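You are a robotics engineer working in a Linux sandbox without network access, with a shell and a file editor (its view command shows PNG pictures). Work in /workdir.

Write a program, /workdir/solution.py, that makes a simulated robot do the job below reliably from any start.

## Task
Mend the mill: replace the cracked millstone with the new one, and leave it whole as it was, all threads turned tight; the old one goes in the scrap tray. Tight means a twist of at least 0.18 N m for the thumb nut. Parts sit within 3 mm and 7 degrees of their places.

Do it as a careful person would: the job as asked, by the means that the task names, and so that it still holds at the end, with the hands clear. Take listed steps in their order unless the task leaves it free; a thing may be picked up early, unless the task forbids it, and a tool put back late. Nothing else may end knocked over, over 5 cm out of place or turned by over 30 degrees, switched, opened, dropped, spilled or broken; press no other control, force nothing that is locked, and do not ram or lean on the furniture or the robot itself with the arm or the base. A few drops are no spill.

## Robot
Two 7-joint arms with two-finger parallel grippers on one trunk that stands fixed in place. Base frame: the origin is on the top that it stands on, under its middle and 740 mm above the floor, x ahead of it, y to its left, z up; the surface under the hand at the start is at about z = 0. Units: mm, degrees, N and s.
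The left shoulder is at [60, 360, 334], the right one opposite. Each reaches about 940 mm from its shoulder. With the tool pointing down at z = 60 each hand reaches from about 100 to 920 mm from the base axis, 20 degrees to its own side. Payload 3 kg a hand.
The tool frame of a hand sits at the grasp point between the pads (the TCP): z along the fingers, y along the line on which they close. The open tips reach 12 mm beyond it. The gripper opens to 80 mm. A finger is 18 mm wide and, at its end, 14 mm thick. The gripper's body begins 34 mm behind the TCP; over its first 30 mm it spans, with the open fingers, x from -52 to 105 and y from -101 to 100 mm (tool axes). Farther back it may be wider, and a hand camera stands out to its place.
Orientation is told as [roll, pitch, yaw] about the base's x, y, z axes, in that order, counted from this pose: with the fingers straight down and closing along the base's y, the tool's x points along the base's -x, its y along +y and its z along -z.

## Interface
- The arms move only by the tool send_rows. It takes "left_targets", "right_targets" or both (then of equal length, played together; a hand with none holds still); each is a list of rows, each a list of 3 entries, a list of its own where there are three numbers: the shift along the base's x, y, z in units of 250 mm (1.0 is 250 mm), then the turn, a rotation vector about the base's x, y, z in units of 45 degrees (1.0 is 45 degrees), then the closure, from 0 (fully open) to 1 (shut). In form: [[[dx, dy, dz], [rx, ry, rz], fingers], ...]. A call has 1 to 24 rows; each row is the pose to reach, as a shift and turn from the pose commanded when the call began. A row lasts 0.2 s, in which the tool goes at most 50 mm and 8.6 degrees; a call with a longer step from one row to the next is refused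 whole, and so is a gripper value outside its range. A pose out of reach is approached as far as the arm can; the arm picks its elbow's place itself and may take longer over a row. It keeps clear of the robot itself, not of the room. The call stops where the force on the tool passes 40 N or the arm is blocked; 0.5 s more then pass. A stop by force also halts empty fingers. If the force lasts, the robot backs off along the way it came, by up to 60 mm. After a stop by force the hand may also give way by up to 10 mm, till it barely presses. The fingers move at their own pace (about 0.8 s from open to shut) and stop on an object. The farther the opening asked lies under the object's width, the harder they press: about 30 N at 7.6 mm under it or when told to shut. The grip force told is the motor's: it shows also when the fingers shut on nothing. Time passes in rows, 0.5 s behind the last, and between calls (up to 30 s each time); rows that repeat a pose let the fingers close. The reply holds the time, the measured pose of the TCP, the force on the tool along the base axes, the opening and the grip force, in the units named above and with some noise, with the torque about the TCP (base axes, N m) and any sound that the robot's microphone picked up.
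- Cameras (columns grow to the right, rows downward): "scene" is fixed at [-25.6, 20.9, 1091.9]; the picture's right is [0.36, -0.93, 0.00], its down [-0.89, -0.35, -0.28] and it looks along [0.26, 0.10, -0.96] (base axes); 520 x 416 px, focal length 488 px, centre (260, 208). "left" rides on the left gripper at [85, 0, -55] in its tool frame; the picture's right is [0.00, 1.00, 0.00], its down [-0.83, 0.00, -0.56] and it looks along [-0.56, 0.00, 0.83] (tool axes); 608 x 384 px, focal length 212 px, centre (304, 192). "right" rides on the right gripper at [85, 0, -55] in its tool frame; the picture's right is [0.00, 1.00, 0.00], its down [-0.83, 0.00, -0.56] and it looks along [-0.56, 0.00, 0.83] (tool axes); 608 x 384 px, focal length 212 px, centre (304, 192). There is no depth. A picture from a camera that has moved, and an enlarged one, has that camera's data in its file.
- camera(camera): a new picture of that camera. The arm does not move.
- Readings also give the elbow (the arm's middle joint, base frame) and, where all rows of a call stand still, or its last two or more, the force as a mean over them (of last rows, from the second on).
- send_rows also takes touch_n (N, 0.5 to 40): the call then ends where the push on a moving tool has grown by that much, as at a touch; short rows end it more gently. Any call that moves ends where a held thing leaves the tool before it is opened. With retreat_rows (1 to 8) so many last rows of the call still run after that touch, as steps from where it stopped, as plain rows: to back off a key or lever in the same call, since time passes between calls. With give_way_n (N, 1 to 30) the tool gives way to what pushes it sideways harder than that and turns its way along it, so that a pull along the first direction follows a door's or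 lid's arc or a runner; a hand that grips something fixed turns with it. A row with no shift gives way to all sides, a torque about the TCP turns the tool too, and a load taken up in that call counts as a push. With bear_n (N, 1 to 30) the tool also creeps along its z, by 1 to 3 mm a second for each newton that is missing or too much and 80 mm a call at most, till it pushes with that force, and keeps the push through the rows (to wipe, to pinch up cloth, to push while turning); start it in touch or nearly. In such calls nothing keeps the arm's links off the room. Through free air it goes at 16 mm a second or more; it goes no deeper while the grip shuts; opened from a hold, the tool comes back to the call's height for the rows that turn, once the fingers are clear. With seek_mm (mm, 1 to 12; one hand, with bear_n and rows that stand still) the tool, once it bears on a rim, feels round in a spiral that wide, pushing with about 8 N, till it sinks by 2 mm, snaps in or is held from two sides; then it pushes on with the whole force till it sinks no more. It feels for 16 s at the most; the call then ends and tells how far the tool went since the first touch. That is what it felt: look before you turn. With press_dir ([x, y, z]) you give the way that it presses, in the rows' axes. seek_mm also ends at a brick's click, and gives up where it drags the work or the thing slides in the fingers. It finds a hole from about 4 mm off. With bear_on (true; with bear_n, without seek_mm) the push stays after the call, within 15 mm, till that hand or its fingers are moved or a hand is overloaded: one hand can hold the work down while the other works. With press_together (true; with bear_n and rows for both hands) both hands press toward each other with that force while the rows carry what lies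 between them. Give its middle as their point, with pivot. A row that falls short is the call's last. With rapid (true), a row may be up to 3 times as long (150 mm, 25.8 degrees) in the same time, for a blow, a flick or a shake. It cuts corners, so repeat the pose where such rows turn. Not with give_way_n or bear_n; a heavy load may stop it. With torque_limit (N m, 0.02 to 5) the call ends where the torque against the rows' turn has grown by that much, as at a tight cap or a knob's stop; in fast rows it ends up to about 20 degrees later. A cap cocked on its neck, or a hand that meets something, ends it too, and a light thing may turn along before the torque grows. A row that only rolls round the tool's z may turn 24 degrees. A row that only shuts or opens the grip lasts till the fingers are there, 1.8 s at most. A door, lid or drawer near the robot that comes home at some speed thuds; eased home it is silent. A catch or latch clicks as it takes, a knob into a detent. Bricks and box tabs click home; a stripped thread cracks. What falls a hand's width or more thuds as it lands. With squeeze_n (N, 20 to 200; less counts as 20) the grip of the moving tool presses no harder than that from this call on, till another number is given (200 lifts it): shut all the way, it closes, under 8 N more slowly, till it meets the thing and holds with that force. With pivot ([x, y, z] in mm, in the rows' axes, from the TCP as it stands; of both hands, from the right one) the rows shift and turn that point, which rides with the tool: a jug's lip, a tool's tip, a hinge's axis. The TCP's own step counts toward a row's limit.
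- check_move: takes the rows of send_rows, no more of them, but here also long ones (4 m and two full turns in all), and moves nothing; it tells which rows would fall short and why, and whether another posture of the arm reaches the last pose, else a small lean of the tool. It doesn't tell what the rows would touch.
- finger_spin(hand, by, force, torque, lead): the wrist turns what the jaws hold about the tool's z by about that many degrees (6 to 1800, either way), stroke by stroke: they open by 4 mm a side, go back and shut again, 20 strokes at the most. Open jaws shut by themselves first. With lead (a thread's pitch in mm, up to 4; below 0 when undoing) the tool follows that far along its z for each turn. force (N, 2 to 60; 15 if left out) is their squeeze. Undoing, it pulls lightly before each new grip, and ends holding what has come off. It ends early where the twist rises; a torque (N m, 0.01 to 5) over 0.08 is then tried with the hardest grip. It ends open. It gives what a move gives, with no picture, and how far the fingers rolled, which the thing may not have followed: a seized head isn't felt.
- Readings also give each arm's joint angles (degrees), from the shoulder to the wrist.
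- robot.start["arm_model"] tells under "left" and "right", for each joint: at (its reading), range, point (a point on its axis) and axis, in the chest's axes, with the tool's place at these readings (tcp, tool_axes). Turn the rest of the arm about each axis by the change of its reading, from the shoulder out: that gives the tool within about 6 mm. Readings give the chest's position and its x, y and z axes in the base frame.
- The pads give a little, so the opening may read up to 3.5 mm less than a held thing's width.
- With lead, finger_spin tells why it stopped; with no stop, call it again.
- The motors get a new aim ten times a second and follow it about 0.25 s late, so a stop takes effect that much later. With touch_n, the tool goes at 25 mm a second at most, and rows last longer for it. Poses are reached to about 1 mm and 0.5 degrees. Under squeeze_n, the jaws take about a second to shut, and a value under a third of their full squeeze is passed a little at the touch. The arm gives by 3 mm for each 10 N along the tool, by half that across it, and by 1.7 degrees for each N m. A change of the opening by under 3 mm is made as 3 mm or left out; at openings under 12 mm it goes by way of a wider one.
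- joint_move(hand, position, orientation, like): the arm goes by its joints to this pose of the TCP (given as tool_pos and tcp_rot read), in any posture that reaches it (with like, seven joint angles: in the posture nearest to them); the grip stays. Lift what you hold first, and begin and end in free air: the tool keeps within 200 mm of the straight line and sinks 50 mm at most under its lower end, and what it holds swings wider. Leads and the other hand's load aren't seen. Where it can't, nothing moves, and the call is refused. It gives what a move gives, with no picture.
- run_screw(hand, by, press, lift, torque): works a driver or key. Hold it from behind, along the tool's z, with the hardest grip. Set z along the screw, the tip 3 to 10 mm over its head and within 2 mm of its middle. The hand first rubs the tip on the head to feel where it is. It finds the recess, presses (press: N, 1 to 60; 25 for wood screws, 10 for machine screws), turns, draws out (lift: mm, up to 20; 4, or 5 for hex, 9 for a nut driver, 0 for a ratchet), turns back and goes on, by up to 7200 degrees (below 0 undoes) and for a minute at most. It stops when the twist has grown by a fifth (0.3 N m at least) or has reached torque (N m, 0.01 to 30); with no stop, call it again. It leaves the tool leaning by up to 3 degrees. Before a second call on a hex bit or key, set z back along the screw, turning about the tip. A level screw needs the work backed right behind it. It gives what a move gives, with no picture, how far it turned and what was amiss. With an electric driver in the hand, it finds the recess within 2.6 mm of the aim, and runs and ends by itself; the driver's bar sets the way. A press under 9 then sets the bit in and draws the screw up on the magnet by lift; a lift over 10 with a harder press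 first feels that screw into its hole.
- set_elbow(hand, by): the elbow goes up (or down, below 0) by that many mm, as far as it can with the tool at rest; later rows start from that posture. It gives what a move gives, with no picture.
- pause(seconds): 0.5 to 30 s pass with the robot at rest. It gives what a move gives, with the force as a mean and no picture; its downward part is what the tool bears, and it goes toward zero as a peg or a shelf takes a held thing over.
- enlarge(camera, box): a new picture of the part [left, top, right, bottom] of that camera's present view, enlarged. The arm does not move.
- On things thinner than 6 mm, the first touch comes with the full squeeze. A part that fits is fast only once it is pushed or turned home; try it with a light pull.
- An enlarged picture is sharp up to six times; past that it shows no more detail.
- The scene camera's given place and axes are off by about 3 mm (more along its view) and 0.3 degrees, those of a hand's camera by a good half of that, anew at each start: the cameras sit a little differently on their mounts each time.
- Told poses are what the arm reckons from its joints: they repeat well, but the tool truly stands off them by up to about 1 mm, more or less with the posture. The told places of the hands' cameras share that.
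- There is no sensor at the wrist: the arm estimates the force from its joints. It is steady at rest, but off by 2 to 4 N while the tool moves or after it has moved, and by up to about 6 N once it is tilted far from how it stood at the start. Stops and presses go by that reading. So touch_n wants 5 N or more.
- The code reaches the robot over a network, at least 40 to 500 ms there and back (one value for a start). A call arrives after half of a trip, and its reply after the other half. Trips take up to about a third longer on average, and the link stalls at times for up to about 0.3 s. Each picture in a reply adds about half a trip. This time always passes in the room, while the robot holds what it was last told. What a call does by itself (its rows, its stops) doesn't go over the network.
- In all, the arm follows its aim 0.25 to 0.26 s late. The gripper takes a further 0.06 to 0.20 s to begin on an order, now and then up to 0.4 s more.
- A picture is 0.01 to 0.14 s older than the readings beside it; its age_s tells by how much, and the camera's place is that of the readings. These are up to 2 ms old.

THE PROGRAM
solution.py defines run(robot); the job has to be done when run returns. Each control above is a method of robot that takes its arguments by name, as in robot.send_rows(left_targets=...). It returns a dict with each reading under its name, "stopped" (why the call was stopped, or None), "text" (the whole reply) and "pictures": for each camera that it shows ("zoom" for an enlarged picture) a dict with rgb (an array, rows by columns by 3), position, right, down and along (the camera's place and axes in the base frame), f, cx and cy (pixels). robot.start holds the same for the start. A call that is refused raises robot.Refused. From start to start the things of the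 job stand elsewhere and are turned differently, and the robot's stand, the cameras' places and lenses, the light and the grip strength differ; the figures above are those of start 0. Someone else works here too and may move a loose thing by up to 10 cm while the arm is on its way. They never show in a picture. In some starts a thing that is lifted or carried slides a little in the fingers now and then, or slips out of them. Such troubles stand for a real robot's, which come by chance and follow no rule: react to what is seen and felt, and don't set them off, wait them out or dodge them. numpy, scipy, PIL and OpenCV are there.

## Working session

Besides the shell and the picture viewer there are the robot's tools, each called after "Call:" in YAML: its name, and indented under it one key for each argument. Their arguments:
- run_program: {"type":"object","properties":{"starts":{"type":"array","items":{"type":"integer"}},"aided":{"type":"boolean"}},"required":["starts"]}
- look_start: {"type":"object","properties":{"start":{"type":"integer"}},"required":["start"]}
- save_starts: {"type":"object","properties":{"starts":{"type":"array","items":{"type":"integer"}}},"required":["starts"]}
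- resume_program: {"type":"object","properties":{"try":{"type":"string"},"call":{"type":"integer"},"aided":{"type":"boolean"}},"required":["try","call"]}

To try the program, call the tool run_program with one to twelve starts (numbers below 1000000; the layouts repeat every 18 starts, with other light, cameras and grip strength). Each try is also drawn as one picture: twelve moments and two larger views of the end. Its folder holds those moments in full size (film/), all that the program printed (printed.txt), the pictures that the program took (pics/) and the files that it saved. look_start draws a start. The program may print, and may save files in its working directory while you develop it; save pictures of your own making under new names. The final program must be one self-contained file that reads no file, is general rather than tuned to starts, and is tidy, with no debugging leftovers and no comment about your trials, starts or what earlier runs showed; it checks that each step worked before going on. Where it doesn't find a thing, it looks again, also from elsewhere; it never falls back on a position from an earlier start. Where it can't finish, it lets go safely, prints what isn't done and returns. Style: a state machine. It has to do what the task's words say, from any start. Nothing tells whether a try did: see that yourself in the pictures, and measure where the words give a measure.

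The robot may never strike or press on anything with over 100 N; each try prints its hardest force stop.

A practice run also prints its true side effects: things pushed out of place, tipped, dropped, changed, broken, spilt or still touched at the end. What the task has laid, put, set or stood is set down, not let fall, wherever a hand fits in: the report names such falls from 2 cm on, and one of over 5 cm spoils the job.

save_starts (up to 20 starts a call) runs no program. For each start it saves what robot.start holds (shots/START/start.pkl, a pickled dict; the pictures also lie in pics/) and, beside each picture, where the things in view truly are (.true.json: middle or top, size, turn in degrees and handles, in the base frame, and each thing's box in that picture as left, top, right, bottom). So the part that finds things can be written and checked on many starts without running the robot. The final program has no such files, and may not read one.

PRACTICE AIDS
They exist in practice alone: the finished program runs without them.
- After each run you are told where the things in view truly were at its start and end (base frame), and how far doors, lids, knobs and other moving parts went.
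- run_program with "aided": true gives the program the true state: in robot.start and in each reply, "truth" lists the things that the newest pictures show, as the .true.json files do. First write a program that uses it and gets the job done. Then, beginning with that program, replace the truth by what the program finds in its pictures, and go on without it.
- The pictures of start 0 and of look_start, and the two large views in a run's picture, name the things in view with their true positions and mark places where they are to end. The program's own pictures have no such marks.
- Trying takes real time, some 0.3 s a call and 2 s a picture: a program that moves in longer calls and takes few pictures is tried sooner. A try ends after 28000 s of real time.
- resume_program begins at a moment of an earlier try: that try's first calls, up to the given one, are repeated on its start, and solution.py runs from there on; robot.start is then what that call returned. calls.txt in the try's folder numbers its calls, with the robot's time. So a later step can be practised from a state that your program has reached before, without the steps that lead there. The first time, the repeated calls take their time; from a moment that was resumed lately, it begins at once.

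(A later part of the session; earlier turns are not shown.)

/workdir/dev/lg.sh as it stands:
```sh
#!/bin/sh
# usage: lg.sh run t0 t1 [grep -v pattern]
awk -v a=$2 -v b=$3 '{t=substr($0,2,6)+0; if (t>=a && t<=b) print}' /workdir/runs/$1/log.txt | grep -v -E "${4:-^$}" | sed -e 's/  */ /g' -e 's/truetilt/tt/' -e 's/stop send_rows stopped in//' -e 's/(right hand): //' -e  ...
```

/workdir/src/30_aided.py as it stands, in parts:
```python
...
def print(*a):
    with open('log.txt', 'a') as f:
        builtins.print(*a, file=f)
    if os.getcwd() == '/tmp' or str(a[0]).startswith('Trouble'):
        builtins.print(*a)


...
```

```bash
cd /workdir/dev; export OMP_NUM_THREADS=1 OPENBLAS_NUM_THREADS=1; cat t_checks.py; (timeout 560 python t_checks.py $(ls -d ../runs/026_start* | head -4 | xargs -n1 basename) > /tmp/c0.txt 2>&1 &  timeout 560 python t_checks.py $(ls -d ../runs/026_start* | tail -4| xargs -n1 basename) > /tmp/c1.txt 2>&1; wait); cat /tmp/c0.txt /tmp/c1.txt | cut -c1-220 | tail -60
```

```text
from rp import *
import re,collections
res=collections.defaultdict(list)
for d in sys.argv[1:]:
    r=Run(d)
    for l in open(r.d+'/log.txt'):
        g=re.match(r'\[.*p *(\d+)\]    check (.*) (-?\d\.\d\d) \[(.*?)\] ERR \[(.*?)\]',l)
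        if not g: continue
        p,n,sc=int(g[1]),g[2],float(g[3]); pose=np.array(g[4].split(),float); err=np.array(g[5].split(),float)
        if np.abs(err).max()>5: continue
        m=r.matcher(p); v=r.view(p); f=m.settle(n,[v],pose); f2=m.doubted(n,v,f)
        res[n,m.room.threaded(pose)].append((f.score,f2.score,(f.pose-pose+np.r_[err,0,0,0])[2]))
        if f2.score<.36: print(d,p,n,sc,round(f.score,2),round(f2.score,2),pose,m.room.possible(n,f.pose) if n in S.PARTS else '')
for k,v in res.items():
    v=np.array(v); print(k,len(v),'plain',np.percentile(v[:,0]*100,[0,10,50]),'doubted',np.percentile(v[:,1]*100,[0,10,50]),'dz',np.percentile(v[:,2],[0,50,100]))
026_start87 96 new millstone 0.2 0.32 0.32 [218.2 188.3  -0.   -0.   -0.   -2.5] True
026_start87 99 new millstone 0.19 0.35 0.35 [218.3 188.3  -0.   -0.   -0.   -2. ] True
026_start87 115 new millstone 0.2 0.35 0.35 [218.2 188.3  -0.   -0.   -0.   -2.4] True
026_start87 120 new millstone 0.19 0.35 0.35 [218.2 188.1  -0.   -0.   -0.   -1.4] True
026_start87 127 new millstone 0.21 0.32 0.32 [218.1 188.3  -0.   -0.   -0.   -0.6] True
026_start87 130 new millstone 0.21 0.36 0.36 [218.1 188.2  -0.   -0.   -0.   -1.1] True
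026_start87 135 new millstone 0.2 0.35 0.35 [218.3 188.5  -0.   -0.   -0.   -2.3] True
026_start87 143 new millstone 0.21 0.32 0.32 [218.2 188.   -0.   -0.   -0.   -1.6] True
026_start87 146 new millstone 0.21 0.35 0.35 [218.2 188.   -0.   -0.   -0.   -0.9] True
026_start87 151 new millstone 0.21 0.33 0.33 [218.2 188.5  -0.   -0.   -0.   -0.6] True
026_start87 154 new millstone 0.2 0.34 0.34 [218.2 188.3  -0.   -0.   -0.   -1.2] True
026_start87 159 new millstone 0.23 0.35 0.35 [218.2 188.3  -0.   -0.   -0.   -0.3] True
026_start87 162 new millstone 0.21 0.35 0.35 [218.2 188.4  -0.   -0.   -0.   -1.3] True
026_start87 167 new millstone 0.2 0.31 0.31 [218.2 188.2  -0.   -0.   -0.   -2.2] True
026_start87 175 new millstone 0.22 0.34 0.34 [218.  188.3  -0.   -0.   -0.   -1. ] True
026_start87 178 new millstone 0.22 0.33 0.33 [218.  188.3  -0.   -0.   -0.   -1. ] True
026_start87 186 new millstone 0.22 0.36 0.36 [218.1 188.3  -0.   -0.   -0.   -1.9] True
026_start87 191 new millstone 0.19 0.29 0.29 [218.  188.2  -0.   -0.   -0.   -2.1] True
026_start87 194 new millstone 0.2 0.35 0.35 [218.2 188.2  -0.   -0.   -0.   -1.9] True
026_start87 199 new millstone 0.2 0.33 0.33 [218.4 188.2  -0.   -0.   -0.   -2.9] True
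026_start87 202 new millstone 0.2 0.35 0.35 [218.1 188.2  -0.   -0.   -0.   -1.5] True
026_start87 207 new millstone 0.22 0.35 0.35 [218.2 188.3  -0.   -0.   -0.   -1.5] True
026_start87 210 new millstone 0.22 0.33 0.33 [218.3 188.3  -0.   -0.   -0.   -1. ] True
026_start87 215 new millstone 0.21 0.36 0.36 [218.3 188.4  -0.   -0.   -0.   -0.5] True
026_start87 234 new millstone 0.21 0.36 0.36 [218.1 188.2  -0.   -0.   -0.   -1.4] True
026_start87 239 new millstone 0.21 0.36 0.36 [218.2 188.2  -0.   -0.   -0.   -2.1] True
026_start87 250 new millstone 0.21 0.35 0.35 [218.1 188.3  -0.   -0.   -0.   -1.1] True
026_start87 255 new millstone 0.23 0.35 0.35 [218.1 188.2  -0.   -0.   -0.   -0.1] True
026_start87 258 new millstone 0.24 0.35 0.35 [218.1 188.2  -0.   -0.   -0.   -0.4] True
026_start87 263 new millstone 0.2 0.36 0.36 [218.4 187.8  -0.   -0.   -0.   -1.9] True
026_start87 271 new millstone 0.2 0.35 0.35 [218.4 188.2  -0.   -0.   -0.   -1.5] True
026_start87 287 new millstone 0.22 0.34 0.34 [218.1 188.5  -0.   -0.   -0.   -0.6] True
026_start87 295 new millstone 0.22 0.34 0.34 [217.9 188.4  -0.   -0.   -0.   -0.1] True
026_start87 298 new millstone 0.2 0.33 0.33 [218.1 188.3  -0.   -0.   -0.   -2.1] True
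026_start87 303 new millstone 0.23 0.33 0.33 [218.3 188.1  -0.   -0.   -0.   -1.1] True
026_start87 306 new millstone 0.23 0.35 0.35 [218.4 188.1  -0.   -0.   -0.   -0.2] True
026_start87 311 new millstone 0.23 0.35 0.35 [218.4 188.2  -0.   -0.   -0.   -0.6] True
026_start87 314 new millstone 0.22 0.33 0.33 [218.4 188.2  -0.   -0.   -0.   -0.9] True
026_start87 319 new millstone 0.23 0.35 0.35 [218.2 188.3  -0.   -0.   -0.   -0.9] True
026_start87 322 new millstone 0.22 0.34 0.34 [218.3 188.2  -0.   -0.   -0.   -1.1] True
026_start87 327 new millstone 0.23 0.34 0.34 [218.3 188.4  -0.   -0.   -0.   -0.4] True
026_start87 330 new millstone 0.21 0.34 0.34 [218.4 188.2  -0.   -0.   -0.   -2.2] True
026_start87 338 new millstone 0.2 0.33 0.33 [218.3 188.3  -0.   -0.   -0.   -1.4] True
026_start87 351 new millstone 0.23 0.35 0.35 [218.2 188.   -0.    0.   -0.    0.4] True
026_start87 354 new millstone 0.22 0.35 0.35 [218.1 188.1  -0.   -0.   -0.   -0.1] True
026_start87 359 new millstone 0.21 0.35 0.35 [218.2 188.4  -0.   -0.   -0.   -0.8] True
026_start87 362 new millstone 0.22 0.35 0.35 [218.2 188.3  -0.   -0.   -0.   -0.7] True
026_start87 367 new millstone 0.22 0.34 0.34 [218.2 188.1  -0.   -0.   -0.   -1.8] True
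026_start87 370 new millstone 0.2 0.35 0.35 [218.2 188.2  -0.   -0.   -0.   -1.5] True
('thumb nut', np.True_) 7 plain [42.8 44.1 50. ] doubted [41.9 43.4 50. ] dz [-0.8 -0.4  0.7]
('thumb nut', np.False_) 10 plain [38.2 39.3 54.6] doubted [38.2 39.3 54.6] dz [-0.  0.  0.]
('crank', np.True_) 8 plain [42.9 52.9 58.7] doubted [40.9 50.8 55.4] dz [0.8 1.2 1.5]
('crank', np.False_) 11 plain [41.2 42.1 56.3] doubted [41.2 42.1 56.3] dz [-0. -0. -0.]
('runner stone', np.True_) 7 plain [66.3 66.4 68.4] doubted [53.8 55.2 56.2] dz [-0.5 -0.   0.1]
('runner stone', np.False_) 11 plain [61.5 62.1 69.9] doubted [61.5 62.1 69.9] dz [-0.5 -0.5 -0.5]
('cracked millstone', np.True_) 4 plain [43.7 50.8 68.1] doubted [43.7 50.8 68.1] dz [-1.7 -1.2 -0.8]
('scrap tray', np.False_) 8 plain [58.7 61.3 63.7] doubted [57.2 57.5 63.2] dz [-0. -0.  0.]
('cracked millstone', np.False_) 10 plain [40.4 42.7 62.5] doubted [40.4 42.7 62.5] dz [-3.5 -2.3 -1.4]
('new millstone', np.False_) 101 plain [28.8 33.1 35.9] doubted [28.8 33.1 35.9] dz [-0. -0. -0.]
('new millstone', np.True_) 3 plain [65.2 66.  69.2] doubted [65.2 66.  69.2] dz [-1.4 -1.1 -0.8]
```

```bash
cd /workdir; grep -v start87 /tmp/c0.txt | cut -c1-200 | tail -20; ./build.sh 00_head.py 10_arm.py 20_room.py 25_sight.py 40_job.py 90_dev.py; python - <<E
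print([(n,n%18) for n in (111,114,118,119,121,123,129,132,136,137,139,141)])
E
```

```text
('thumb nut', np.True_) 8 plain [40.9 46.2 53.3] doubted [39.9 44.2 51.5] dz [-0.9 -0.1  1.5]
('thumb nut', np.False_) 12 plain [46.4 48.9 52.3] doubted [46.4 48.9 52.3] dz [-0.  0.  0.]
('crank', np.True_) 11 plain [55.3 57.6 60.3] doubted [51.8 54.  56.9] dz [0.9 1.2 1.7]
('crank', np.False_) 12 plain [48.6 52.  55.1] doubted [48.6 52.  55.1] dz [-0. -0. -0.]
('runner stone', np.True_) 8 plain [64.9 65.8 67.4] doubted [53.9 54.5 56.3] dz [-0.5 -0.1  0.4]
('runner stone', np.False_) 14 plain [61.6 61.8 66.4] doubted [61.6 61.8 66.4] dz [-0.5 -0.5 -0.5]
('cracked millstone', np.True_) 4 plain [67.7 68.4 70. ] doubted [67.7 68.4 70. ] dz [-1.9 -1.2 -0.9]
('scrap tray', np.False_) 8 plain [59.7 63.5 66.4] doubted [59.7 60.3 63.7] dz [-0. -0.  0.]
('cracked millstone', np.False_) 9 plain [61.  66.1 68.3] doubted [61.  66.1 68.3] dz [-3.2 -1.8 -0.9]
('new millstone', np.False_) 12 plain [37.5 44.3 58.8] doubted [37.5 44.3 58.8] dz [-0. -0. -0.]
('new millstone', np.True_) 4 plain [62.  62.3 66.7] doubted [62.  62.3 66.7] dz [-2.3 -1.4 -0.7]
[(111, 3), (114, 6), (118, 10), (119, 11), (121, 13), (123, 15), (129, 3), (132, 6), (136, 10), (137, 11), (139, 13), (141, 15)]
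```

Call:
run_program:
  starts: [111,114,118,119,121,123,129,132,136,137,139,141]
  aided: true

```text
start 111: the program ran to its end; ended at 1648 s after 1023 calls; force stops 0; side effects: none; picture: runs/029_start111/film.png
truly, at the start (base frame, mm): new millstone middle [436.0, 79.0, 8.0], turned -119.0 degrees; runner stone middle [325.0, 99.0, 107.0], turned -135.0 degrees; mill crank middle [298.0, 71.0, 142.0], turned -135.0 degrees; thumb nut middle [325.0, 99.0, 145.0], turned -135.0 degrees; cracked millstone middle [325.0, 99.0, 72.0], turned -135.0 degrees; scrap tray top [251.0, -70.0, 4.0], turned -147.0 degrees; leaflet middle [672.0, 251.0, 133.0], turned -122.0 degrees; scrap tray middle [251.0, -70.0, 15.0], turned -147.0 degrees; poppy seed mill middle [317.0, 108.0, 75.0], turned -135.0 degrees
truly, at the end (base frame, mm): new millstone middle [436.0, 79.0, 8.0], turned -119.0 degrees; runner stone middle [308.0, 269.0, 27.0], turned -150.0 degrees; mill crank middle [148.0, 199.0, 22.0], turned 180.0 degrees; thumb nut middle [125.0, 100.0, 11.0], turned -97.0 degrees; cracked millstone middle [253.0, -73.0, 12.0], turned -76.0 degrees; scrap tray top [251.0, -70.0, 4.0], turned -147.0 degrees; poppy seed mill middle [317.0, 108.0, 75.0], turned -135.0 degrees; scrap tray middle [251.0, -70.0, 15.0], turned -147.0 degrees; leaflet middle [672.0, 251.0, 133.0], turned -122.0 degrees
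Not done: the new millstone is not on the mill; the runner stone is not on the mill; the crank is not on the mill; the thumb nut is not on the mill; the nut is not tight.  Last trouble: None.
done False t=1648 pics 248 gap 214 []

start 114: the program ran to its end; ended at 1545 s after 998 calls; force stops 0; side effects: none; picture: runs/029_start114/film.png
truly, at the start (base frame, mm): new millstone middle [285.0, 279.0, 8.0], turned -176.0 degrees; runner stone middle [210.0, 200.0, 107.0], turned -90.0 degrees; mill crank middle [210.0, 161.0, 142.0], turned -90.0 degrees; thumb nut middle [210.0, 200.0, 145.0], turned -90.0 degrees; cracked millstone middle [210.0, 200.0, 72.0], turned -90.0 degrees; scrap tray top [272.0, -111.0, 4.0], turned -104.0 degrees; leaflet middle [498.0, 404.0, 133.0], turned -92.0 degrees
truly, at the end (base frame, mm): new millstone middle [285.0, 279.0, 8.0], turned -176.0 degrees; runner stone middle [421.0, 46.0, 27.0], turned -75.0 degrees; mill crank middle [148.0, 0.0, 22.0], turned -106.0 degrees; thumb nut middle [294.0, 53.0, 11.0], turned 171.0 degrees; cracked millstone middle [270.0, -112.0, 12.0], turned -131.0 degrees; scrap tray top [272.0, -111.0, 4.0], turned -104.0 degrees; poppy seed mill middle [198.0, 200.0, 75.0], turned -90.0 degrees; leaflet middle [498.0, 404.0, 133.0], turned -92.0 degrees; scrap tray middle [272.0, -111.0, 15.0], turned -104.0 degrees
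Not done: the new millstone is not on the mill; the runner stone is not on the mill; the crank is not on the mill; the thumb nut is not on the mill; the nut is not tight.  Last trouble: None.
done False t=1545 pics 250 gap 289 []

start 118: the program ran to its end; ended at 1338 s after 1039 calls; force stops 0; side effects: none; picture: runs/029_start118/film.png
truly, at the start (base frame, mm): new millstone middle [453.0, 109.0, 8.0], turned 54.0 degrees; runner stone middle [325.0, 99.0, 107.0], turned -135.0 degrees; mill crank middle [298.0, 71.0, 142.0], turned -135.0 degrees; thumb nut middle [325.0, 99.0, 145.0], turned -135.0 degrees; cracked millstone middle [325.0, 99.0, 72.0], turned -135.0 degrees; scrap tray top [164.0, -135.0, 4.0], turned -173.0 degrees; leaflet middle [726.0, 86.0, 133.0], turned -139.0 degrees; poppy seed mill middle [317.0, 108.0, 75.0], turned -135.0 degrees
truly, at the end (base frame, mm): new millstone middle [453.0, 109.0, 8.0], turned 54.0 degrees; runner stone middle [440.0, -100.0, 27.0], turned -180.0 degrees; mill crank middle [147.0, 198.0, 22.0], turned 180.0 degrees; thumb nut middle [124.0, 99.0, 11.0], turned -93.0 degrees; cracked millstone middle [164.0, -140.0, 12.0], turned -68.0 degrees; scrap tray top [164.0, -135.0, 4.0], turned -173.0 degrees; poppy seed mill middle [317.0, 108.0, 75.0], turned -135.0 degrees; leaflet middle [726.0, 86.0, 133.0], turned -139.0 degrees; scrap tray middle [164.0, -135.0, 15.0], turned -173.0 degrees
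Not done: the new millstone is not on the mill; the runner stone is not on the mill; the crank is not on the mill; the thumb nut is not on the mill; the nut is not tight.  Last trouble: None.
done False t=1338 pics 252 gap 191 []

start 119: the program ran to its end; ended at 917 s after 964 calls; force stops 0; side effects: none; picture: runs/029_start119/film.png
truly, at the start (base frame, mm): new millstone middle [184.0, 103.0, 8.0], turned -18.0 degrees; runner stone middle [219.0, -7.0, 107.0], turned -135.0 degrees; mill crank middle [192.0, -35.0, 142.0], turned -135.0 degrees; thumb nut middle [219.0, -7.0, 145.0], turned -135.0 degrees; cracked millstone middle [219.0, -7.0, 72.0], turned -135.0 degrees; scrap tray top [118.0, -209.0, 4.0], turned -108.0 degrees; leaflet middle [605.0, 151.0, 133.0], turned -136.0 degrees
truly, at the end (base frame, mm): new millstone middle [184.0, 103.0, 8.0], turned -18.0 degrees; runner stone middle [252.0, 311.0, 27.0], turned -54.0 degrees; mill crank middle [332.0, 221.0, 22.0], turned -144.0 degrees; thumb nut middle [373.0, -77.0, 11.0], turned 93.0 degrees; cracked millstone middle [123.0, -190.0, 12.0], turned 147.0 degrees; scrap tray top [119.0, -209.0, 4.0], turned -108.0 degrees; poppy seed mill middle [211.0, 2.0, 75.0], turned -135.0 degrees; scrap tray middle [119.0, -209.0, 15.0], turned -108.0 degrees; leaflet middle [605.0, 151.0, 133.0], turned -136.0 degrees
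Not done: the new millstone is not on the mill; the runner stone is not on the mill; the crank is not on the mill; the thumb nut is not on the mill; the nut is not tight.  Last trouble: None.
done False t=917 pics 250 gap 264 []

start 121: the program ran to its end; ended at 987 s after 976 calls; force stops 0; side effects: none; picture: runs/029_start121/film.png
truly, at the start (base frame, mm): new millstone middle [279.0, 191.0, 8.0], turned -56.0 degrees; runner stone middle [255.0, 28.0, 107.0], turned -135.0 degrees; mill crank middle [227.0, 1.0, 142.0], turned -135.0 degrees; thumb nut middle [255.0, 28.0, 145.0], turned -135.0 degrees; cracked millstone middle [255.0, 28.0, 72.0], turned -135.0 degrees; scrap tray top [101.0, -99.0, 4.0], turned -107.0 degrees; leaflet middle [596.0, 25.0, 133.0], turned -149.0 degrees; poppy seed mill middle [246.0, 37.0, 75.0], turned -135.0 degrees
truly, at the end (base frame, mm): new millstone middle [279.0, 191.0, 8.0], turned -56.0 degrees; runner stone middle [118.0, 57.0, 27.0], turned 3.0 degrees; mill crank middle [289.0, -169.0, 22.0], turned -117.0 degrees; thumb nut middle [514.0, 217.0, 11.0], turned -91.0 degrees; cracked millstone middle [97.0, -99.0, 12.0], turned 70.0 degrees; scrap tray top [101.0, -99.0, 4.0], turned -107.0 degrees; poppy seed mill middle [246.0, 37.0, 75.0], turned -135.0 degrees; leaflet middle [596.0, 25.0, 133.0], turned -149.0 degrees; scrap tray middle [101.0, -99.0, 15.0], turned -107.0 degrees
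Not done: the new millstone is not on the mill; the runner stone is not on the mill; the crank is not on the mill; the thumb nut is not on the mill; the nut is not tight.  Last trouble: None.
done False t=987 pics 249 gap 278 []

start 123: the program ran to its end; ended at 1079 s after 950 calls; force stops 0; side effects: none; picture: runs/029_start123/film.png
truly, at the start (base frame, mm): new millstone middle [218.0, 188.0, 8.0], turned -91.0 degrees; runner stone middle [310.0, 150.0, 107.0], turned -90.0 degrees; mill crank middle [310.0, 111.0, 142.0], turned -90.0 degrees; thumb nut middle [310.0, 150.0, 145.0], turned -90.0 degrees; cracked millstone middle [310.0, 150.0, 72.0], turned -90.0 degrees; scrap tray top [194.0, -96.0, 4.0], turned -127.0 degrees; leaflet middle [440.0, 484.0, 133.0], turned -105.0 degrees
truly, at the end (base frame, mm): new millstone middle [120.0, 106.0, 8.0], turned -91.0 degrees; runner stone middle [456.0, -102.0, 27.0], turned -86.0 degrees; mill crank middle [489.0, 47.0, 22.0], turned -57.0 degrees; thumb nut middle [395.0, 4.0, 11.0], turned -101.0 degrees; cracked millstone middle [196.0, -100.0, 12.0], turned -68.0 degrees; scrap tray top [194.0, -96.0, 4.0], turned -127.0 degrees; poppy seed mill middle [298.0, 150.0, 75.0], turned -90.0 degrees; scrap tray middle [194.0, -96.0, 15.0], turned -127.0 degrees
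Not done: the new millstone is not on the mill; the runner stone is not on the mill; the crank is not on the mill; the thumb nut is not on the mill; the nut is not tight.  Last trouble: None.
done False t=1078 pics 247 gap 432 []

start 129: the program ran to its end; ended at 1654 s after 1032 calls; force stops 0; side effects: none; picture: runs/029_start129/film.png
truly, at the start (base frame, mm): new millstone middle [436.0, 79.0, 8.0], turned -119.0 degrees; runner stone middle [325.0, 99.0, 107.0], turned -135.0 degrees; mill crank middle [298.0, 71.0, 142.0], turned -135.0 degrees; thumb nut middle [325.0, 99.0, 145.0], turned -135.0 degrees; cracked millstone middle [325.0, 99.0, 72.0], turned -135.0 degrees; scrap tray top [251.0, -70.0, 4.0], turned -147.0 degrees; leaflet middle [672.0, 251.0, 133.0], turned -122.0 degrees
truly, at the end (base frame, mm): new millstone middle [436.0, 79.0, 8.0], turned -119.0 degrees; runner stone middle [307.0, 268.0, 27.0], turned -150.0 degrees; mill crank middle [147.0, 199.0, 22.0], turned -179.0 degrees; thumb nut middle [124.0, 99.0, 11.0], turned -94.0 degrees; cracked millstone middle [251.0, -72.0, 12.0], turned -74.0 degrees; scrap tray top [251.0, -70.0, 4.0], turned -147.0 degrees; poppy seed mill middle [317.0, 108.0, 75.0], turned -135.0 degrees; scrap tray middle [251.0, -70.0, 15.0], turned -147.0 degrees; leaflet middle [672.0, 251.0, 133.0], turned -122.0 degrees
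Not done: the new millstone is not on the mill; the runner stone is not on the mill; the crank is not on the mill; the thumb nut is not on the mill; the nut is not tight.  Last trouble: None.
done False t=1654 pics 249 gap 161 []

start 132: the program ran to its end; ended at 1332 s after 1013 calls; force stops 0; side effects: none; picture: runs/029_start132/film.png
truly, at the start (base frame, mm): new millstone middle [285.0, 279.0, 8.0], turned -176.0 degrees; runner stone middle [210.0, 200.0, 107.0], turned -90.0 degrees; mill crank middle [210.0, 161.0, 142.0], turned -90.0 degrees; thumb nut middle [210.0, 200.0, 145.0], turned -90.0 degrees; cracked millstone middle [210.0, 200.0, 72.0], turned -90.0 degrees; scrap tray top [272.0, -111.0, 4.0], turned -104.0 degrees; leaflet middle [498.0, 404.0, 133.0], turned -92.0 degrees; scrap tray middle [272.0, -111.0, 15.0], turned -104.0 degrees
truly, at the end (base frame, mm): new millstone middle [285.0, 279.0, 8.0], turned -176.0 degrees; runner stone middle [421.0, 48.0, 27.0], turned -75.0 degrees; mill crank middle [146.0, 0.0, 22.0], turned -104.0 degrees; thumb nut middle [293.0, 54.0, 11.0], turned -113.0 degrees; cracked millstone middle [268.0, -112.0, 12.0], turned -131.0 degrees; scrap tray top [272.0, -111.0, 4.0], turned -104.0 degrees; poppy seed mill middle [198.0, 200.0, 75.0], turned -90.0 degrees; leaflet middle [498.0, 404.0, 133.0], turned -92.0 degrees; scrap tray middle [272.0, -111.0, 15.0], turned -104.0 degrees
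Not done: the new millstone is not on the mill; the runner stone is not on the mill; the crank is not on the mill; the thumb nut is not on the mill; the nut is not tight.  Last trouble: None.
done False t=1332 pics 250 gap 284 []

start 136: the program ran to its end; ended at 1769 s after 1048 calls; force stops 0; side effects: none; picture: runs/029_start136/film.png
truly, at the start (base frame, mm): new millstone middle [453.0, 109.0, 8.0], turned 54.0 degrees; runner stone middle [325.0, 99.0, 107.0], turned -135.0 degrees; mill crank middle [298.0, 71.0, 142.0], turned -135.0 degrees; thumb nut middle [325.0, 99.0, 145.0], turned -135.0 degrees; cracked millstone middle [325.0, 99.0, 72.0], turned -135.0 degrees; scrap tray top [164.0, -135.0, 4.0], turned -173.0 degrees; leaflet middle [726.0, 86.0, 133.0], turned -139.0 degrees
truly, at the end (base frame, mm): new millstone middle [453.0, 109.0, 8.0], turned 54.0 degrees; runner stone middle [439.0, -100.0, 27.0], turned -180.0 degrees; mill crank middle [307.0, -61.0, 15.0], turned 159.0 degrees; thumb nut middle [124.0, 99.0, 11.0], turned -95.0 degrees; cracked millstone middle [165.0, -139.0, 12.0], turned -68.0 degrees; scrap tray top [164.0, -135.0, 4.0], turned -173.0 degrees; poppy seed mill middle [317.0, 108.0, 75.0], turned -135.0 degrees; leaflet middle [726.0, 86.0, 133.0], turned -139.0 degrees; scrap tray middle [164.0, -135.0, 15.0], turned -173.0 degrees
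Not done: the new millstone is not on the mill; the runner stone is not on the mill; the crank is not on the mill; the thumb nut is not on the mill; the nut is not tight.  Last trouble: the right hand did not get through: it fell short.
done False t=1769 pics 293 gap 215 ['156:lift:the crank slipped out of the fi', '769:approach:the right hand did not get ', '772:recover:the right hand did not get t']

start 137: the program ran to its end; ended at 971 s after 962 calls; force stops 0; side effects: none; picture: runs/029_start137/film.png
truly, at the start (base frame, mm): new millstone middle [184.0, 103.0, 8.0], turned -18.0 degrees; runner stone middle [219.0, -7.0, 107.0], turned -135.0 degrees; mill crank middle [192.0, -35.0, 142.0], turned -135.0 degrees; thumb nut middle [219.0, -7.0, 145.0], turned -135.0 degrees; cracked millstone middle [219.0, -7.0, 72.0], turned -135.0 degrees; leaflet middle [605.0, 151.0, 133.0], turned -136.0 degrees
truly, at the end (base frame, mm): new millstone middle [184.0, 103.0, 8.0], turned -18.0 degrees; runner stone middle [365.0, 243.0, 27.0], turned -144.0 degrees; mill crank middle [337.0, -172.0, 22.0], turned -84.0 degrees; thumb nut middle [385.0, -42.0, 11.0], turned 92.0 degrees; cracked millstone middle [124.0, -190.0, 12.0], turned 147.0 degrees; scrap tray top [119.0, -209.0, 4.0], turned -108.0 degrees; poppy seed mill middle [211.0, 2.0, 75.0], turned -135.0 degrees; scrap tray middle [119.0, -209.0, 15.0], turned -108.0 degrees; leaflet middle [605.0, 151.0, 133.0], turned -136.0 degrees
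Not done: the new millstone is not on the mill; the runner stone is not on the mill; the crank is not on the mill; the thumb nut is not on the mill; the nut is not tight.  Last trouble: None.
done False t=971 pics 250 gap 280 []

start 139: the program ran to its end; ended at 1194 s after 988 calls; force stops 0; side effects: none; picture: runs/029_start139/film.png
truly, at the start (base frame, mm): new millstone middle [279.0, 191.0, 8.0], turned -56.0 degrees; runner stone middle [255.0, 28.0, 107.0], turned -135.0 degrees; mill crank middle [227.0, 1.0, 142.0], turned -135.0 degrees; thumb nut middle [255.0, 28.0, 145.0], turned -135.0 degrees; cracked millstone middle [255.0, 28.0, 72.0], turned -135.0 degrees; leaflet middle [596.0, 25.0, 133.0], turned -149.0 degrees
truly, at the end (base frame, mm): new millstone middle [279.0, 191.0, 8.0], turned -56.0 degrees; runner stone middle [119.0, 57.0, 27.0], turned 3.0 degrees; mill crank middle [289.0, -168.0, 22.0], turned -116.0 degrees; thumb nut middle [512.0, 217.0, 11.0], turned -91.0 degrees; cracked millstone middle [98.0, -99.0, 12.0], turned 69.0 degrees; scrap tray top [101.0, -99.0, 4.0], turned -107.0 degrees; poppy seed mill middle [246.0, 37.0, 75.0], turned -135.0 degrees; leaflet middle [596.0, 25.0, 133.0], turned -149.0 degrees; scrap tray middle [101.0, -99.0, 15.0], turned -107.0 degrees
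Not done: the new millstone is not on the mill; the runner stone is not on the mill; the crank is not on the mill; the thumb nut is not on the mill; the nut is not tight.  Last trouble: None.
done False t=1194 pics 251 gap 281 []

start 141: the program ran to its end; ended at 951 s after 944 calls; force stops 0; side effects: none; picture: runs/029_start141/film.png
truly, at the start (base frame, mm): new millstone middle [218.0, 188.0, 8.0], turned -90.0 degrees; runner stone middle [310.0, 150.0, 107.0], turned -90.0 degrees; mill crank middle [310.0, 111.0, 142.0], turned -90.0 degrees; thumb nut middle [310.0, 150.0, 145.0], turned -90.0 degrees; cracked millstone middle [310.0, 150.0, 72.0], turned -90.0 degrees; leaflet middle [440.0, 484.0, 133.0], turned -105.0 degrees; poppy seed mill middle [298.0, 150.0, 75.0], turned -90.0 degrees
truly, at the end (base frame, mm): new millstone middle [110.0, 126.0, 8.0], turned -90.0 degrees; runner stone middle [455.0, -102.0, 27.0], turned -86.0 degrees; mill crank middle [486.0, 48.0, 22.0], turned -56.0 degrees; thumb nut middle [395.0, 2.0, 11.0], turned -109.0 degrees; cracked millstone middle [198.0, -97.0, 12.0], turned -67.0 degrees; scrap tray top [194.0, -96.0, 4.0], turned -127.0 degrees; poppy seed mill middle [298.0, 150.0, 75.0], turned -90.0 degrees; scrap tray middle [194.0, -96.0, 15.0], turned -127.0 degrees
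Not done: the new millstone is not on the mill; the runner stone is not on the mill; the crank is not on the mill; the thumb nut is not on the mill; the nut is not tight.  Last trouble: None.
done False t=950 pics 247 gap 444 []
```

```bash
cd /workdir/runs/029_start119; grep -n "APPROACH new" log.txt | head -3; n=$(grep -n "APPROACH" log.txt | sed -n 6p | cut -d: -f1); sed -n "$((n-14)),$((n+22))p" log.txt | cut -c1-220
```

```text
65:[ 199.0 c130 p 22] APPROACH new millstone fitting
69:[ 207.0 c137 p 24] APPROACH new millstone fitting
73:[ 212.9 c144 p 26] APPROACH new millstone fitting
[ 177.1 c110 p 18]    check runner stone 0.74 [251.5 310.6  -0.  305.5   0.   -0.9] ERR [-0.5 -0.4 -0.5] yaw -1.4 truetilt 0 0.2s
[ 177.1 c110 p 18] APPROACH cracked millstone fitting
[ 180.4 c112 p 18]    travel of 36 (7,) cost 48 [217.5  -4.8  80.5 120.   45.    0. ] Grip 0.1s
[ 180.4 c113 p 19]    check cracked millstone 0.67 [ 219.1   -7.1   63.  -135.     0.    -0.3] ERR [ 0.1 -0.1 -1. ] yaw -0.3 truetilt 0 0.2s
[ 183.8 c115 p 19] LIFT cracked millstone fitting
[ 188.2 c118 p 20]    in_fingers cracked millstone 0.64 [  2.8   0.   16.5 104.1  45.   58. ] -> [  2.2  -0.5  17.8 105.1  45.4  58. ] ERR [-0.5 -0.3 -2.2] yaw -0.1 truetilt 0 0.2s
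[ 188.2 c118 p 20] SCRAP cracked millstone fitting
[ 192.9 c123 p 20]    travel of 960 () cost 234 [ 124.  -188.9   35.4   42.3   38.4    0. ] Grip 1.2s
[ 192.9 c124 p 21]    check scrap tray 0.45 [ 118.2 -209.7    0.    72.4    0.     0. ] ERR [ 0.2 -0.7  0. ] yaw 0.4 truetilt 0 0.2s
[ 199.0 c130 p 22]    check cracked millstone 0.65 [ 122.9 -190.1    1.8  147.4    0.     0.6] ERR [-0.1 -0.1 -2.2] yaw 1.0 truetilt 0 0.2s
[ 199.0 c130 p 22] APPROACH new millstone fitting
[ 202.4 c132 p 22]    travel of 57 (7,) cost 42 [183.5 105.9  16.5  70.   45.    0. ] Grip 0.1s
[ 202.4 c133 p 23]    check new millstone 0.46 [183.7 103.   -0.  -18.4   0.    1.1] ERR [-0.3 -0.  -0. ] yaw 0.7 truetilt 0 0.1s
[ 205.4 c136 p 24]    check new millstone 0.08 [183.4 105.1   9.7 -17.3  -0.   -1.5] ERR [-0.6  2.1  9.7] yaw -0.7 truetilt 0 0.2s
[ 207.0 c137 p 24] APPROACH new millstone fitting
[ 208.3 c139 p 24]    travel of 57 (7,) cost 41 [184.6 105.6  16.5  70.   45.    0. ] Grip 0.1s
[ 208.3 c140 p 25]    check new millstone 0.46 [183.7 103.1  -0.  -17.3   0.   -1.9] ERR [-0.3  0.1 -0. ] yaw -1.1 truetilt 0 0.2s
[ 211.3 c143 p 26]    check new millstone 0.08 [183.5 105.1   9.7 -19.1  -0.   -0.4] ERR [-0.5  2.1  9.7] yaw -1.6 truetilt 0 0.2s
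[ 212.9 c144 p 26] APPROACH new millstone fitting
[ 214.3 c146 p 26]    travel of 57 (7,) cost 91 [184.7 105.8  16.5  70.   45.    0. ] Grip 0.1s
[ 214.3 c147 p 27]    check new millstone 0.44 [183.7 103.4  -0.  -19.1   0.    0.6] ERR [-0.3  0.4 -0. ] yaw -0.6 truetilt 0 0.1s
[ 217.2 c150 p 28]    check new millstone 0.09 [184.8 104.3  10.6 -18.6   0.    3.1] ERR [ 0.8  1.3 10.6] yaw 2.5 truetilt 0 0.2s
[ 218.8 c151 p 28] APPROACH new millstone fitting
[ 220.2 c153 p 28]    travel of 57 (7,) cost 141 [184.7 106.1  16.5  70.   45.    0. ] Grip 0.1s
[ 220.2 c154 p 29]    check new millstone 0.44 [183.6 103.2  -0.  -18.6   0.    1.9] ERR [-0.4  0.2 -0. ] yaw 1.3 truetilt 0 0.2s
[ 223.1 c157 p 30]    check new millstone 0.09 [184.8 104.5  10.6 -16.7   0.    1.1] ERR [ 0.8  1.5 10.6] yaw 2.4 truetilt 0 0.2s
[ 224.7 c158 p 30] APPROACH new millstone fitting
[ 226.1 c160 p 30]    travel of 57 (7,) cost 191 [184.6 105.9  16.5  70.   45.    0. ] Grip 0.1s
[ 226.1 c161 p 31]    check new millstone 0.42 [183.7 103.1  -0.  -16.7   0.    0.3] ERR [-0.3  0.1 -0. ] yaw 1.6 truetilt 0 0.2s
[ 229.2 c164 p 32]    check new millstone 0.09 [184.7 104.3   9.7 -16.4   0.    0. ] ERR [0.7 1.3 9.7] yaw 1.6 truetilt 0 0.2s
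[ 230.8 c165 p 32] APPROACH new millstone fitting
[ 232.2 c167 p 32]    travel of 57 (7,) cost 241 [184.7 105.8  16.5  70.   45.    0. ] Grip 0.1s
[ 232.2 c168 p 33]    check new millstone 0.44 [183.5 102.9  -0.  -16.4   0.   -1.6] ERR [-0.5 -0.1 -0. ] yaw 0.1 truetilt 0 0.2s
[ 235.2 c171 p 34]    check new millstone 0.09 [184.8 104.6   9.7 -17.9   0.    1.9] ERR [0.8 1.6 9.7] yaw 1.9 truetilt 0 0.2s
[ 236.8 c172 p 34] APPROACH new millstone fitting
[ 238.2 c174 p 34]    travel of 57 (7,) cost 291 [184.4 105.5  16.5  70.   45.    0. ] Grip 0.1s
[ 238.2 c175 p 35]    check new millstone 0.43 [183.7 103.1  -0.  -17.9   0.    1.6] ERR [-0.3  0.1 -0. ] yaw 1.6 truetilt 0 0.2s
```

```bash
cd /workdir/runs/029_start136; grep -n "TROUBLE\|stop \|elbow" log.txt | cut -c1-220| head -20; cd ../../dev; ./lg.sh 029_start136 150 330 | cut -c1-200 | head -70
```

```text
15:[  37.7 c 14 p  5]    elbow gap 302 [ 127.  -268.9  640. ] [ 37.3   6.1  22.8 130.3  -3.4  44.1  82.5]
18:[  46.3 c 20 p  7]    elbow gap 289 [ 139.  -275.2  638.9] [ 19.2   7.4  40.9 130.2  -6.8  44.2 -95.2]
25:[  51.6 c 25 p  9]    elbow gap 277 [ 167.1 -264.   626.9] [ 20.9  13.1  38.9 130.8 -12.8  39.6 -90.9]
28:[  62.9 c 32 p  9]    elbow gap 241 [ 209.1 -272.2  611.1] [   8.9   20.8   50.3  130.3  -25.7   38.9 -166.9]
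34:[ 139.6 c 68 p 10]    stop send_rows stopped in row 7 (right hand): the force on the tool changed by as much as was asked; the commanded pose now l [124.5  98.9  16.8] 29.5
41:[ 155.9 c 79 p 13]    stop send_rows stopped in row 6 (right hand): the held thing left the tool; the commanded pose is now the measured one [324.9  98.5 199.1] 0.0
42:[ 155.9 c 79 p 13] TROUBLE the crank slipped out of the fingers
55:[ 210.2 c 89 p 15]    elbow gap 227 [ 247.  -254.   579.9] [ 19.4  27.6  26.9  93.7 -21.8  95.  -13. ]
253:[ 768.7 c205 p 76] TROUBLE the right hand did not get through: it fell short
255:[ 772.5 c207 p 76] TROUBLE the right hand did not get through: it fell short
268:[ 797.3 c223 p 80]    stop send_rows stopped in row 6 (right hand): the force on the tool changed by as much as was asked; the commanded pose now l [439.5 -99.7  54.3] 13.9
278:[ 821.9 c240 p 84]    stop send_rows stopped in row 7 (right hand): the force on the tool changed by as much as was asked; the commanded pose now l [ 166.4 -137.2   21.2] 57.6
289:[ 845.9 c260 p 89]    elbow gap 215 [ 316.9 -201.   457. ] [26.2 54.  20.4 78.4 12.9 84.3 38.4]
[ 152.8 c 77 p 13] LIFT crank fitting
[ 155.9 c 79 p 13]  row 6 the held thing left the tool[324.9 98.5 199.1] 0.0
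[ 155.9 c 79 p 13] TROUBLE the crank slipped out of the fingers
[ 155.9 c 79 p 13] RECOVER crank fitting
[ 158.3 c 81 p 13] SEARCH crank 
[ 161.5 c 83 p 13] travel of 210 () cost -2 [344.9 133.2 250 60 34 0 ] NoneType
[ 161.5 c 84 p 14] sweep crank [0.06, 0.04, 0.03, 0.03, 0.03, 0.02] [326.6 102 126.8 221.9 -0.5 0 ] ERR [11 16.1 39.8] yaw 5.9 tt 66
[ 161.5 c 84 p 14] sweep crank [0.08, 0.07, 0.06, 0.03, 0.02, 0.02] [506.1 173.8 13.7 306.9 82.9 92.4] ERR [190.5 87.8 -73.3] yaw -176.7 tt 66
[ 161.5 c 84 p 14] sweep crank [0.13, 0.06, 0.04, 0.03, 0.03, 0.0] [252.7 -75.5 34.7 186.8 74.2 92.7] ERR [ -62.9 -161.5 -52.3] yaw 63.5 tt 66
[ 161.5 c 84 p 14] hunt crank 0.00 None
[ 186.4 c 86 p 14] travel of 210 () cost -3 [345.3 133.7 250 60 34 0 ] NoneType
[ 186.4 c 87 p 15] sweep crank [0.06, 0.04, 0.04, 0.03, 0.03, 0.03] [324.2 102.2 124.2 222.8 -0.6 0 ] ERR [ 8.7 16.3 37.2] yaw 6.8 tt 66
[ 186.4 c 87 p 15] sweep crank [0.08, 0.07, 0.06, 0.05, 0.03, 0.02] [503.8 172.2 13.8 306.9 83.4 91.5] ERR [188.3 86.3 -73.2] yaw -177.6 tt 66
[ 186.4 c 87 p 15] sweep crank [0.07, 0.06, 0.06, 0.05, 0.03, 0.03] [234.4 -51.9 18 278.9 164.9 175.4] ERR [ -81.1 -137.8 -69 ] yaw -121.7 tt 66
[ 186.4 c 87 p 15] hunt crank 0.00 None
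[ 210.2 c 89 p 15] elbow gap 227 [ 247 -254 579.9] [ 19.4 27.6 26.9 93.7 -21.8 95 -13 ]
[ 211.6 c 90 p 15] travel of 200 () cost -2 [501.6 -25.8 250 65.1 34 0 ] NoneType
[ 211.6 c 91 p 16] sweep crank [0.09, 0.04, 0.03, 0.03, 0.03, 0.01] [323.3 101 137.8 279.8 0.3 0 ] ERR [ 7.8 15.1 50.8] yaw 63.8 tt 66
[ 211.6 c 91 p 16] sweep crank [0.21, 0.1, 0.09, 0.08, 0.08, 0.06] [207 178.6 14.2 209.9 74 85 ] ERR [-108.6 92.7 -72.8] yaw 78.9 tt 66
[ 211.6 c 92 p 17] sweep crank [0.17, 0.16, 0.15, 0.1, 0.09, 0.08, 0.07, 0.07, 0.07, 0.06, 0.06, 0.04, 0.04, 0.04, 0.03, 0.03, 0.03, 0.01, 0.01, 0.0] [241 143.2 59.1 251.
[ 211.6 c 92 p 17] identify crank 0.25 [207.3 179.5 14.2 210.1 70.4 82.8] ERR [-108.3 93.6 -72.8] yaw 76.9 tt 66
[ 211.6 c 92 p 17] sweep crank [0.43, 0.15, 0.15, 0.12, 0.09, 0.04] [256.3 133.3 70.5 206 68.7 86.9] ERR [-59.2 47.4 -16.5] yaw 76.8 tt 66
[ 211.6 c 93 p 18] sweep crank [0.42, 0.21, 0.2, 0.16, 0.16, 0.14, 0.12, 0.09, 0.09, 0.09, 0.07, 0.07, 0.05, 0.04, 0.04, 0.04, 0.03, 0.02, 0.02, 0.01] [255.8 134.6 69.6 2
[ 211.6 c 93 p 18] identify crank 0.40 [255.4 134.9 69.1 205.9 66.9 85 ] ERR [-60.2 49 -17.9] yaw 74.9 tt 66
[ 211.6 c 94 p 19] sweep crank [0.11, 0.11, 0.11, 0.09, 0.08, 0.08, 0.07, 0.07, 0.07, 0.06, 0.06, 0.06, 0.05, 0.04, 0.04, 0.04, 0.03, 0.03, 0.02, 0.01] [ 137.7 -184.1 32.
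[ 211.6 c 94 p 19] identify crank -0.17 [ 150.4 -203.1 32.7 100 100.3 -94.1] ERR [-165.1 -289 -54.3] yaw 149.9 tt 66
[ 211.6 c 94 p 19] hunt crank 0.40 [255.4 134.9 69.1 205.9 66.9 85 ] ERR [-60.2 49 -17.9] yaw 74.9 tt 66
[ 248.8 c 96 p 19] travel of 254 () cost -1 [196.8 277.5 250 20.9 34 0 ] NoneType
[ 248.8 c 97 p 20] sweep crank [0.16, 0.04, 0.03, 0.03, 0.01, 0.01] [323.4 86.6 131.9 174.6 12.9 -4.5] ERR [ 7.8 0.7 44.9] yaw -45.9 tt 66
[ 248.8 c 98 p 21] sweep crank [0.26, 0.22, 0.2, 0.16, 0.13, 0.12, 0.12, 0.11, 0.1, 0.09, 0.09, 0.08, 0.07, 0.06, 0.06, 0.05, 0.05, 0.04, 0.04, 0.04] [340 66 115.5 183.1 
[ 248.8 c 98 p 21] identify crank 0.17 [340 66 115.5 183.1 46.1 5.5] ERR [ 24.4 -19.9 28.5] yaw -27.4 tt 66
[ 248.8 c 98 p 21] sweep crank [0.39, 0.15, 0.09, 0.07, 0.07, 0.05] [360.6 -8.9 13 36.5 90 -79.2] ERR [ 45 -94.8 -74 ] yaw 101.2 tt 66
[ 248.8 c 99 p 22] sweep crank [0.21, 0.21, 0.15, 0.13, 0.12, 0.12, 0.09, 0.07, 0.06, 0.06, 0.05, 0.05, 0.05, 0.04, 0.04, 0.04, 0.04, 0.03, 0.03, 0.02] [ 419.3 -3.6 15.1 
[ 248.8 c 99 p 22] identify crank 0.25 [359.1 -10 13.8 37.7 91.9 -79.6] ERR [ 43.6 -95.9 -73.2] yaw 102.1 tt 66
[ 248.8 c100 p 23] sweep crank [0.24, 0.17, 0.16, 0.15, 0.14, 0.13, 0.13, 0.09, 0.09, 0.08, 0.08, 0.07, 0.07, 0.07, 0.07, 0.06, 0.05, 0.04, 0.03, 0.02] [350.5 1.4 13.7 37
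[ 248.8 c100 p 23] identify crank 0.24 [350.5 1.4 13.7 37.2 90 -86.2] ERR [ 35 -84.6 -73.3] yaw 95.1 tt 66
[ 248.8 c100 p 23] sweep crank [0.19, 0.17, 0.11, 0.09, 0.08, 0.04] [ 362.3 8.3 14.3 244.7 88.1 -102.2] ERR [ 46.7 -77.6 -72.7] yaw -73.5 tt 66
[ 248.8 c101 p 24] sweep crank [0.36, 0.3, 0.17, 0.15, 0.12, 0.11, 0.09, 0.09, 0.09, 0.08, 0.08, 0.07, 0.06, 0.05, 0.05, 0.05, 0.04, 0.04, 0.04, 0.03] [351.2 33.8 72.5 24
[ 248.8 c101 p 24] identify crank 0.33 [351.2 33.8 72.5 240.9 100.4 -91.9] ERR [ 35.6 -52.1 -14.5] yaw -67.1 tt 66
[ 248.8 c101 p 24] hunt crank 0.33 [351.2 33.8 72.5 240.9 100.4 -91.9] ERR [ 35.6 -52.1 -14.5] yaw -67.1 tt 66
[ 294.3 c105 p 24] travel of 270 () cost 6 [713.9 200.3 250 189.3 34 0 ] NoneType
[ 294.3 c106 p 25] sweep crank [] [] []
[ 294.3 c106 p 25] sweep crank [0.05, 0.02, 0.02, 0.01, 0.01, 0.01] [530.6 448.4 13.4 51.3 85.3 90.5] ERR [215 362.5 -73.6] yaw -74.2 tt 66
[ 294.3 c106 p 25] sweep crank [0.08, 0.08, 0.06, 0.05, 0.02, 0.0] [633 131.8 13.5 125.7 86.7 -88.7] ERR [317.5 45.9 -73.5] yaw -179.0 tt 66
[ 294.3 c106 p 25] hunt crank 0.00 None
[ 306.1 c108 p 25] travel of 38 () cost 62 [ 444.6 -247.2 250 100.6 34 0 ] NoneType
[ 306.1 c109 p 26] sweep crank [] [] []
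[ 306.1 c109 p 26] sweep crank [0.18, 0.17, 0.13, 0.13, 0.13, 0.1] [ 359.6 -475.9 13 139.2 98.9 90 ] ERR [ 44 -561.8 -74 ] yaw 13.3 tt 66
[ 306.1 c110 p 27] sweep crank [0.37, 0.36, 0.26, 0.25, 0.21, 0.2, 0.18, 0.18, 0.16, 0.15, 0.14, 0.12, 0.09, 0.05, 0.05, 0.05, 0.04, 0.04, 0.04, 0.04] [ 364.5 -471.5 12.5
[ 306.1 c110 p 27] identify crank 0.37 [ 364.5 -471.5 12.5 138.4 100.9 90.3] ERR [ 48.9 -557.5 -74.5] yaw 12.6 tt 66
[ 306.1 c111 p 28] sweep crank [0.37, 0.3, 0.27, 0.27, 0.26, 0.25, 0.16, 0.15, 0.14, 0.13, 0.07, 0.07, 0.06, 0.06, 0.05, 0.05, 0.05, 0.04, 0.04, 0.04] [ 362.2 -473.9 12.1
[ 306.1 c111 p 28] identify crank 0.37 [ 362.2 -473.9 12.1 138.4 101.2 90.6] ERR [ 46.7 -559.9 -74.9] yaw 13.0 tt 66
[ 306.1 c111 p 28] sweep crank [0.14, 0.13, 0.13, 0.09, 0.09, 0.09] [773.7 -93.9 13 118.3 86 82.1] ERR [ 458.2 -179.9 -74 ] yaw -15.6 tt 66
[ 306.1 c111 p 28] hunt crank 0.37 [ 362.2 -473.9 12.1 138.4 101.2 90.6] ERR [ 46.7 -559.9 -74.9] yaw 13.0 tt 66
```

```bash
cd /workdir/dev; ./lg.sh 029_start136 755 785 | cut -c1-200 | head -30; grep -h "elbow" ../runs/029_start129/log.txt | cut -c1-200 | tail -5; grep -c set_elbow ../runs/029_start*/calls.txt
```

```text
[ 765.9 c202 p 75] travel of 4 (7,) cost 4 [325.3 99.1 134 135] Grip
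[ 765.9 c203 p 76] check runner 0.46 [ 325.8 99.4 80.2 -135 0 -2.1] ERR [-0.2 0.4 -0.3] yaw -3.1 tt 0
[ 768.7 c205 p 76] TROUBLE the right hand did not get through: it fell short
[ 768.7 c205 p 76] RECOVER runner fitting
[ 772.5 c207 p 76] TROUBLE the right hand did not get through: it fell short
[ 772.5 c207 p 76] RECOVER runner fitting
[ 775.3 c209 p 76] APPROACH runner 
[ 779.3 c211 p 76] travel of 4 (7,) cost 4 [325.3 99.1 134 45] Grip
[ 779.3 c212 p 77] check runner 0.34 [ 325.2 99 81.2 -135 0 1.3] ERR [-0.8 0 0.7] yaw -0.6 tt 0
[ 779.3 c213 p 78] sweep runner [0.42] [323.1 96.3 88.6 0 0 -26.3] ERR [-2.9 -2.7 8.1] yaw 16.7 tt 0
[ 779.3 c214 p 79] identify runner 0.21 [323.8 97 86.6 0 0 -46.3] ERR [-2.2 -2 6.1] yaw -3.3 tt 0
[ 779.3 c214 p 79] sweep runner [0.03, 0.03, 0.03, 0.02, 0.02, -0.0] [417.9 155 0 0 0 -14.5] ERR [ 91.9 56 -80.5] yaw 28.5 tt 0
[ 779.3 c214 p 79] hunt runner 0.21 [323.8 97 86.6 0 0 -46.3] ERR [-2.2 -2 6.1] yaw -3.3 tt 0
[ 785.0 c216 p 79] LIFT runner fitting
[  43.1 c 19 p  7]    elbow gap 284 [ 139.9 -274.1  639. ] [ 19.9   7.6  40.4 129.9  -7.5  44.3 -94.5]
[  50.2 c 26 p 11]    elbow gap 274 [ 165.9 -263.   627.1] [ 21.2  13.   38.7 130.8 -12.6  39.9 -90.9]
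[  61.2 c 33 p 11]    elbow gap 238 [ 208.1 -271.1  610.9] [   9.5   20.5   49.8  130.3  -25.2   38.9 -167.9]
[ 224.6 c125 p 23]    elbow gap 228 [ 260.9 -233.1  557.9] [ 25.3  32.9  20.9 114.1  10.1  44.2  55.7]
[ 264.2 c155 p 29]    elbow gap 161 [ 301.1 -287.1  542. ] [  3.8  39.   43.7 118.1 -27.3  38.4 -86.3]
../runs/029_start111/calls.txt:22
../runs/029_start114/calls.txt:0
../runs/029_start118/calls.txt:63
../runs/029_start119/calls.txt:0
../runs/029_start121/calls.txt:0
../runs/029_start123/calls.txt:0
../runs/029_start129/calls.txt:34
../runs/029_start132/calls.txt:0
../runs/029_start136/calls.txt:37
../runs/029_start137/calls.txt:0
../runs/029_start139/calls.txt:0
../runs/029_start141/calls.txt:0
```

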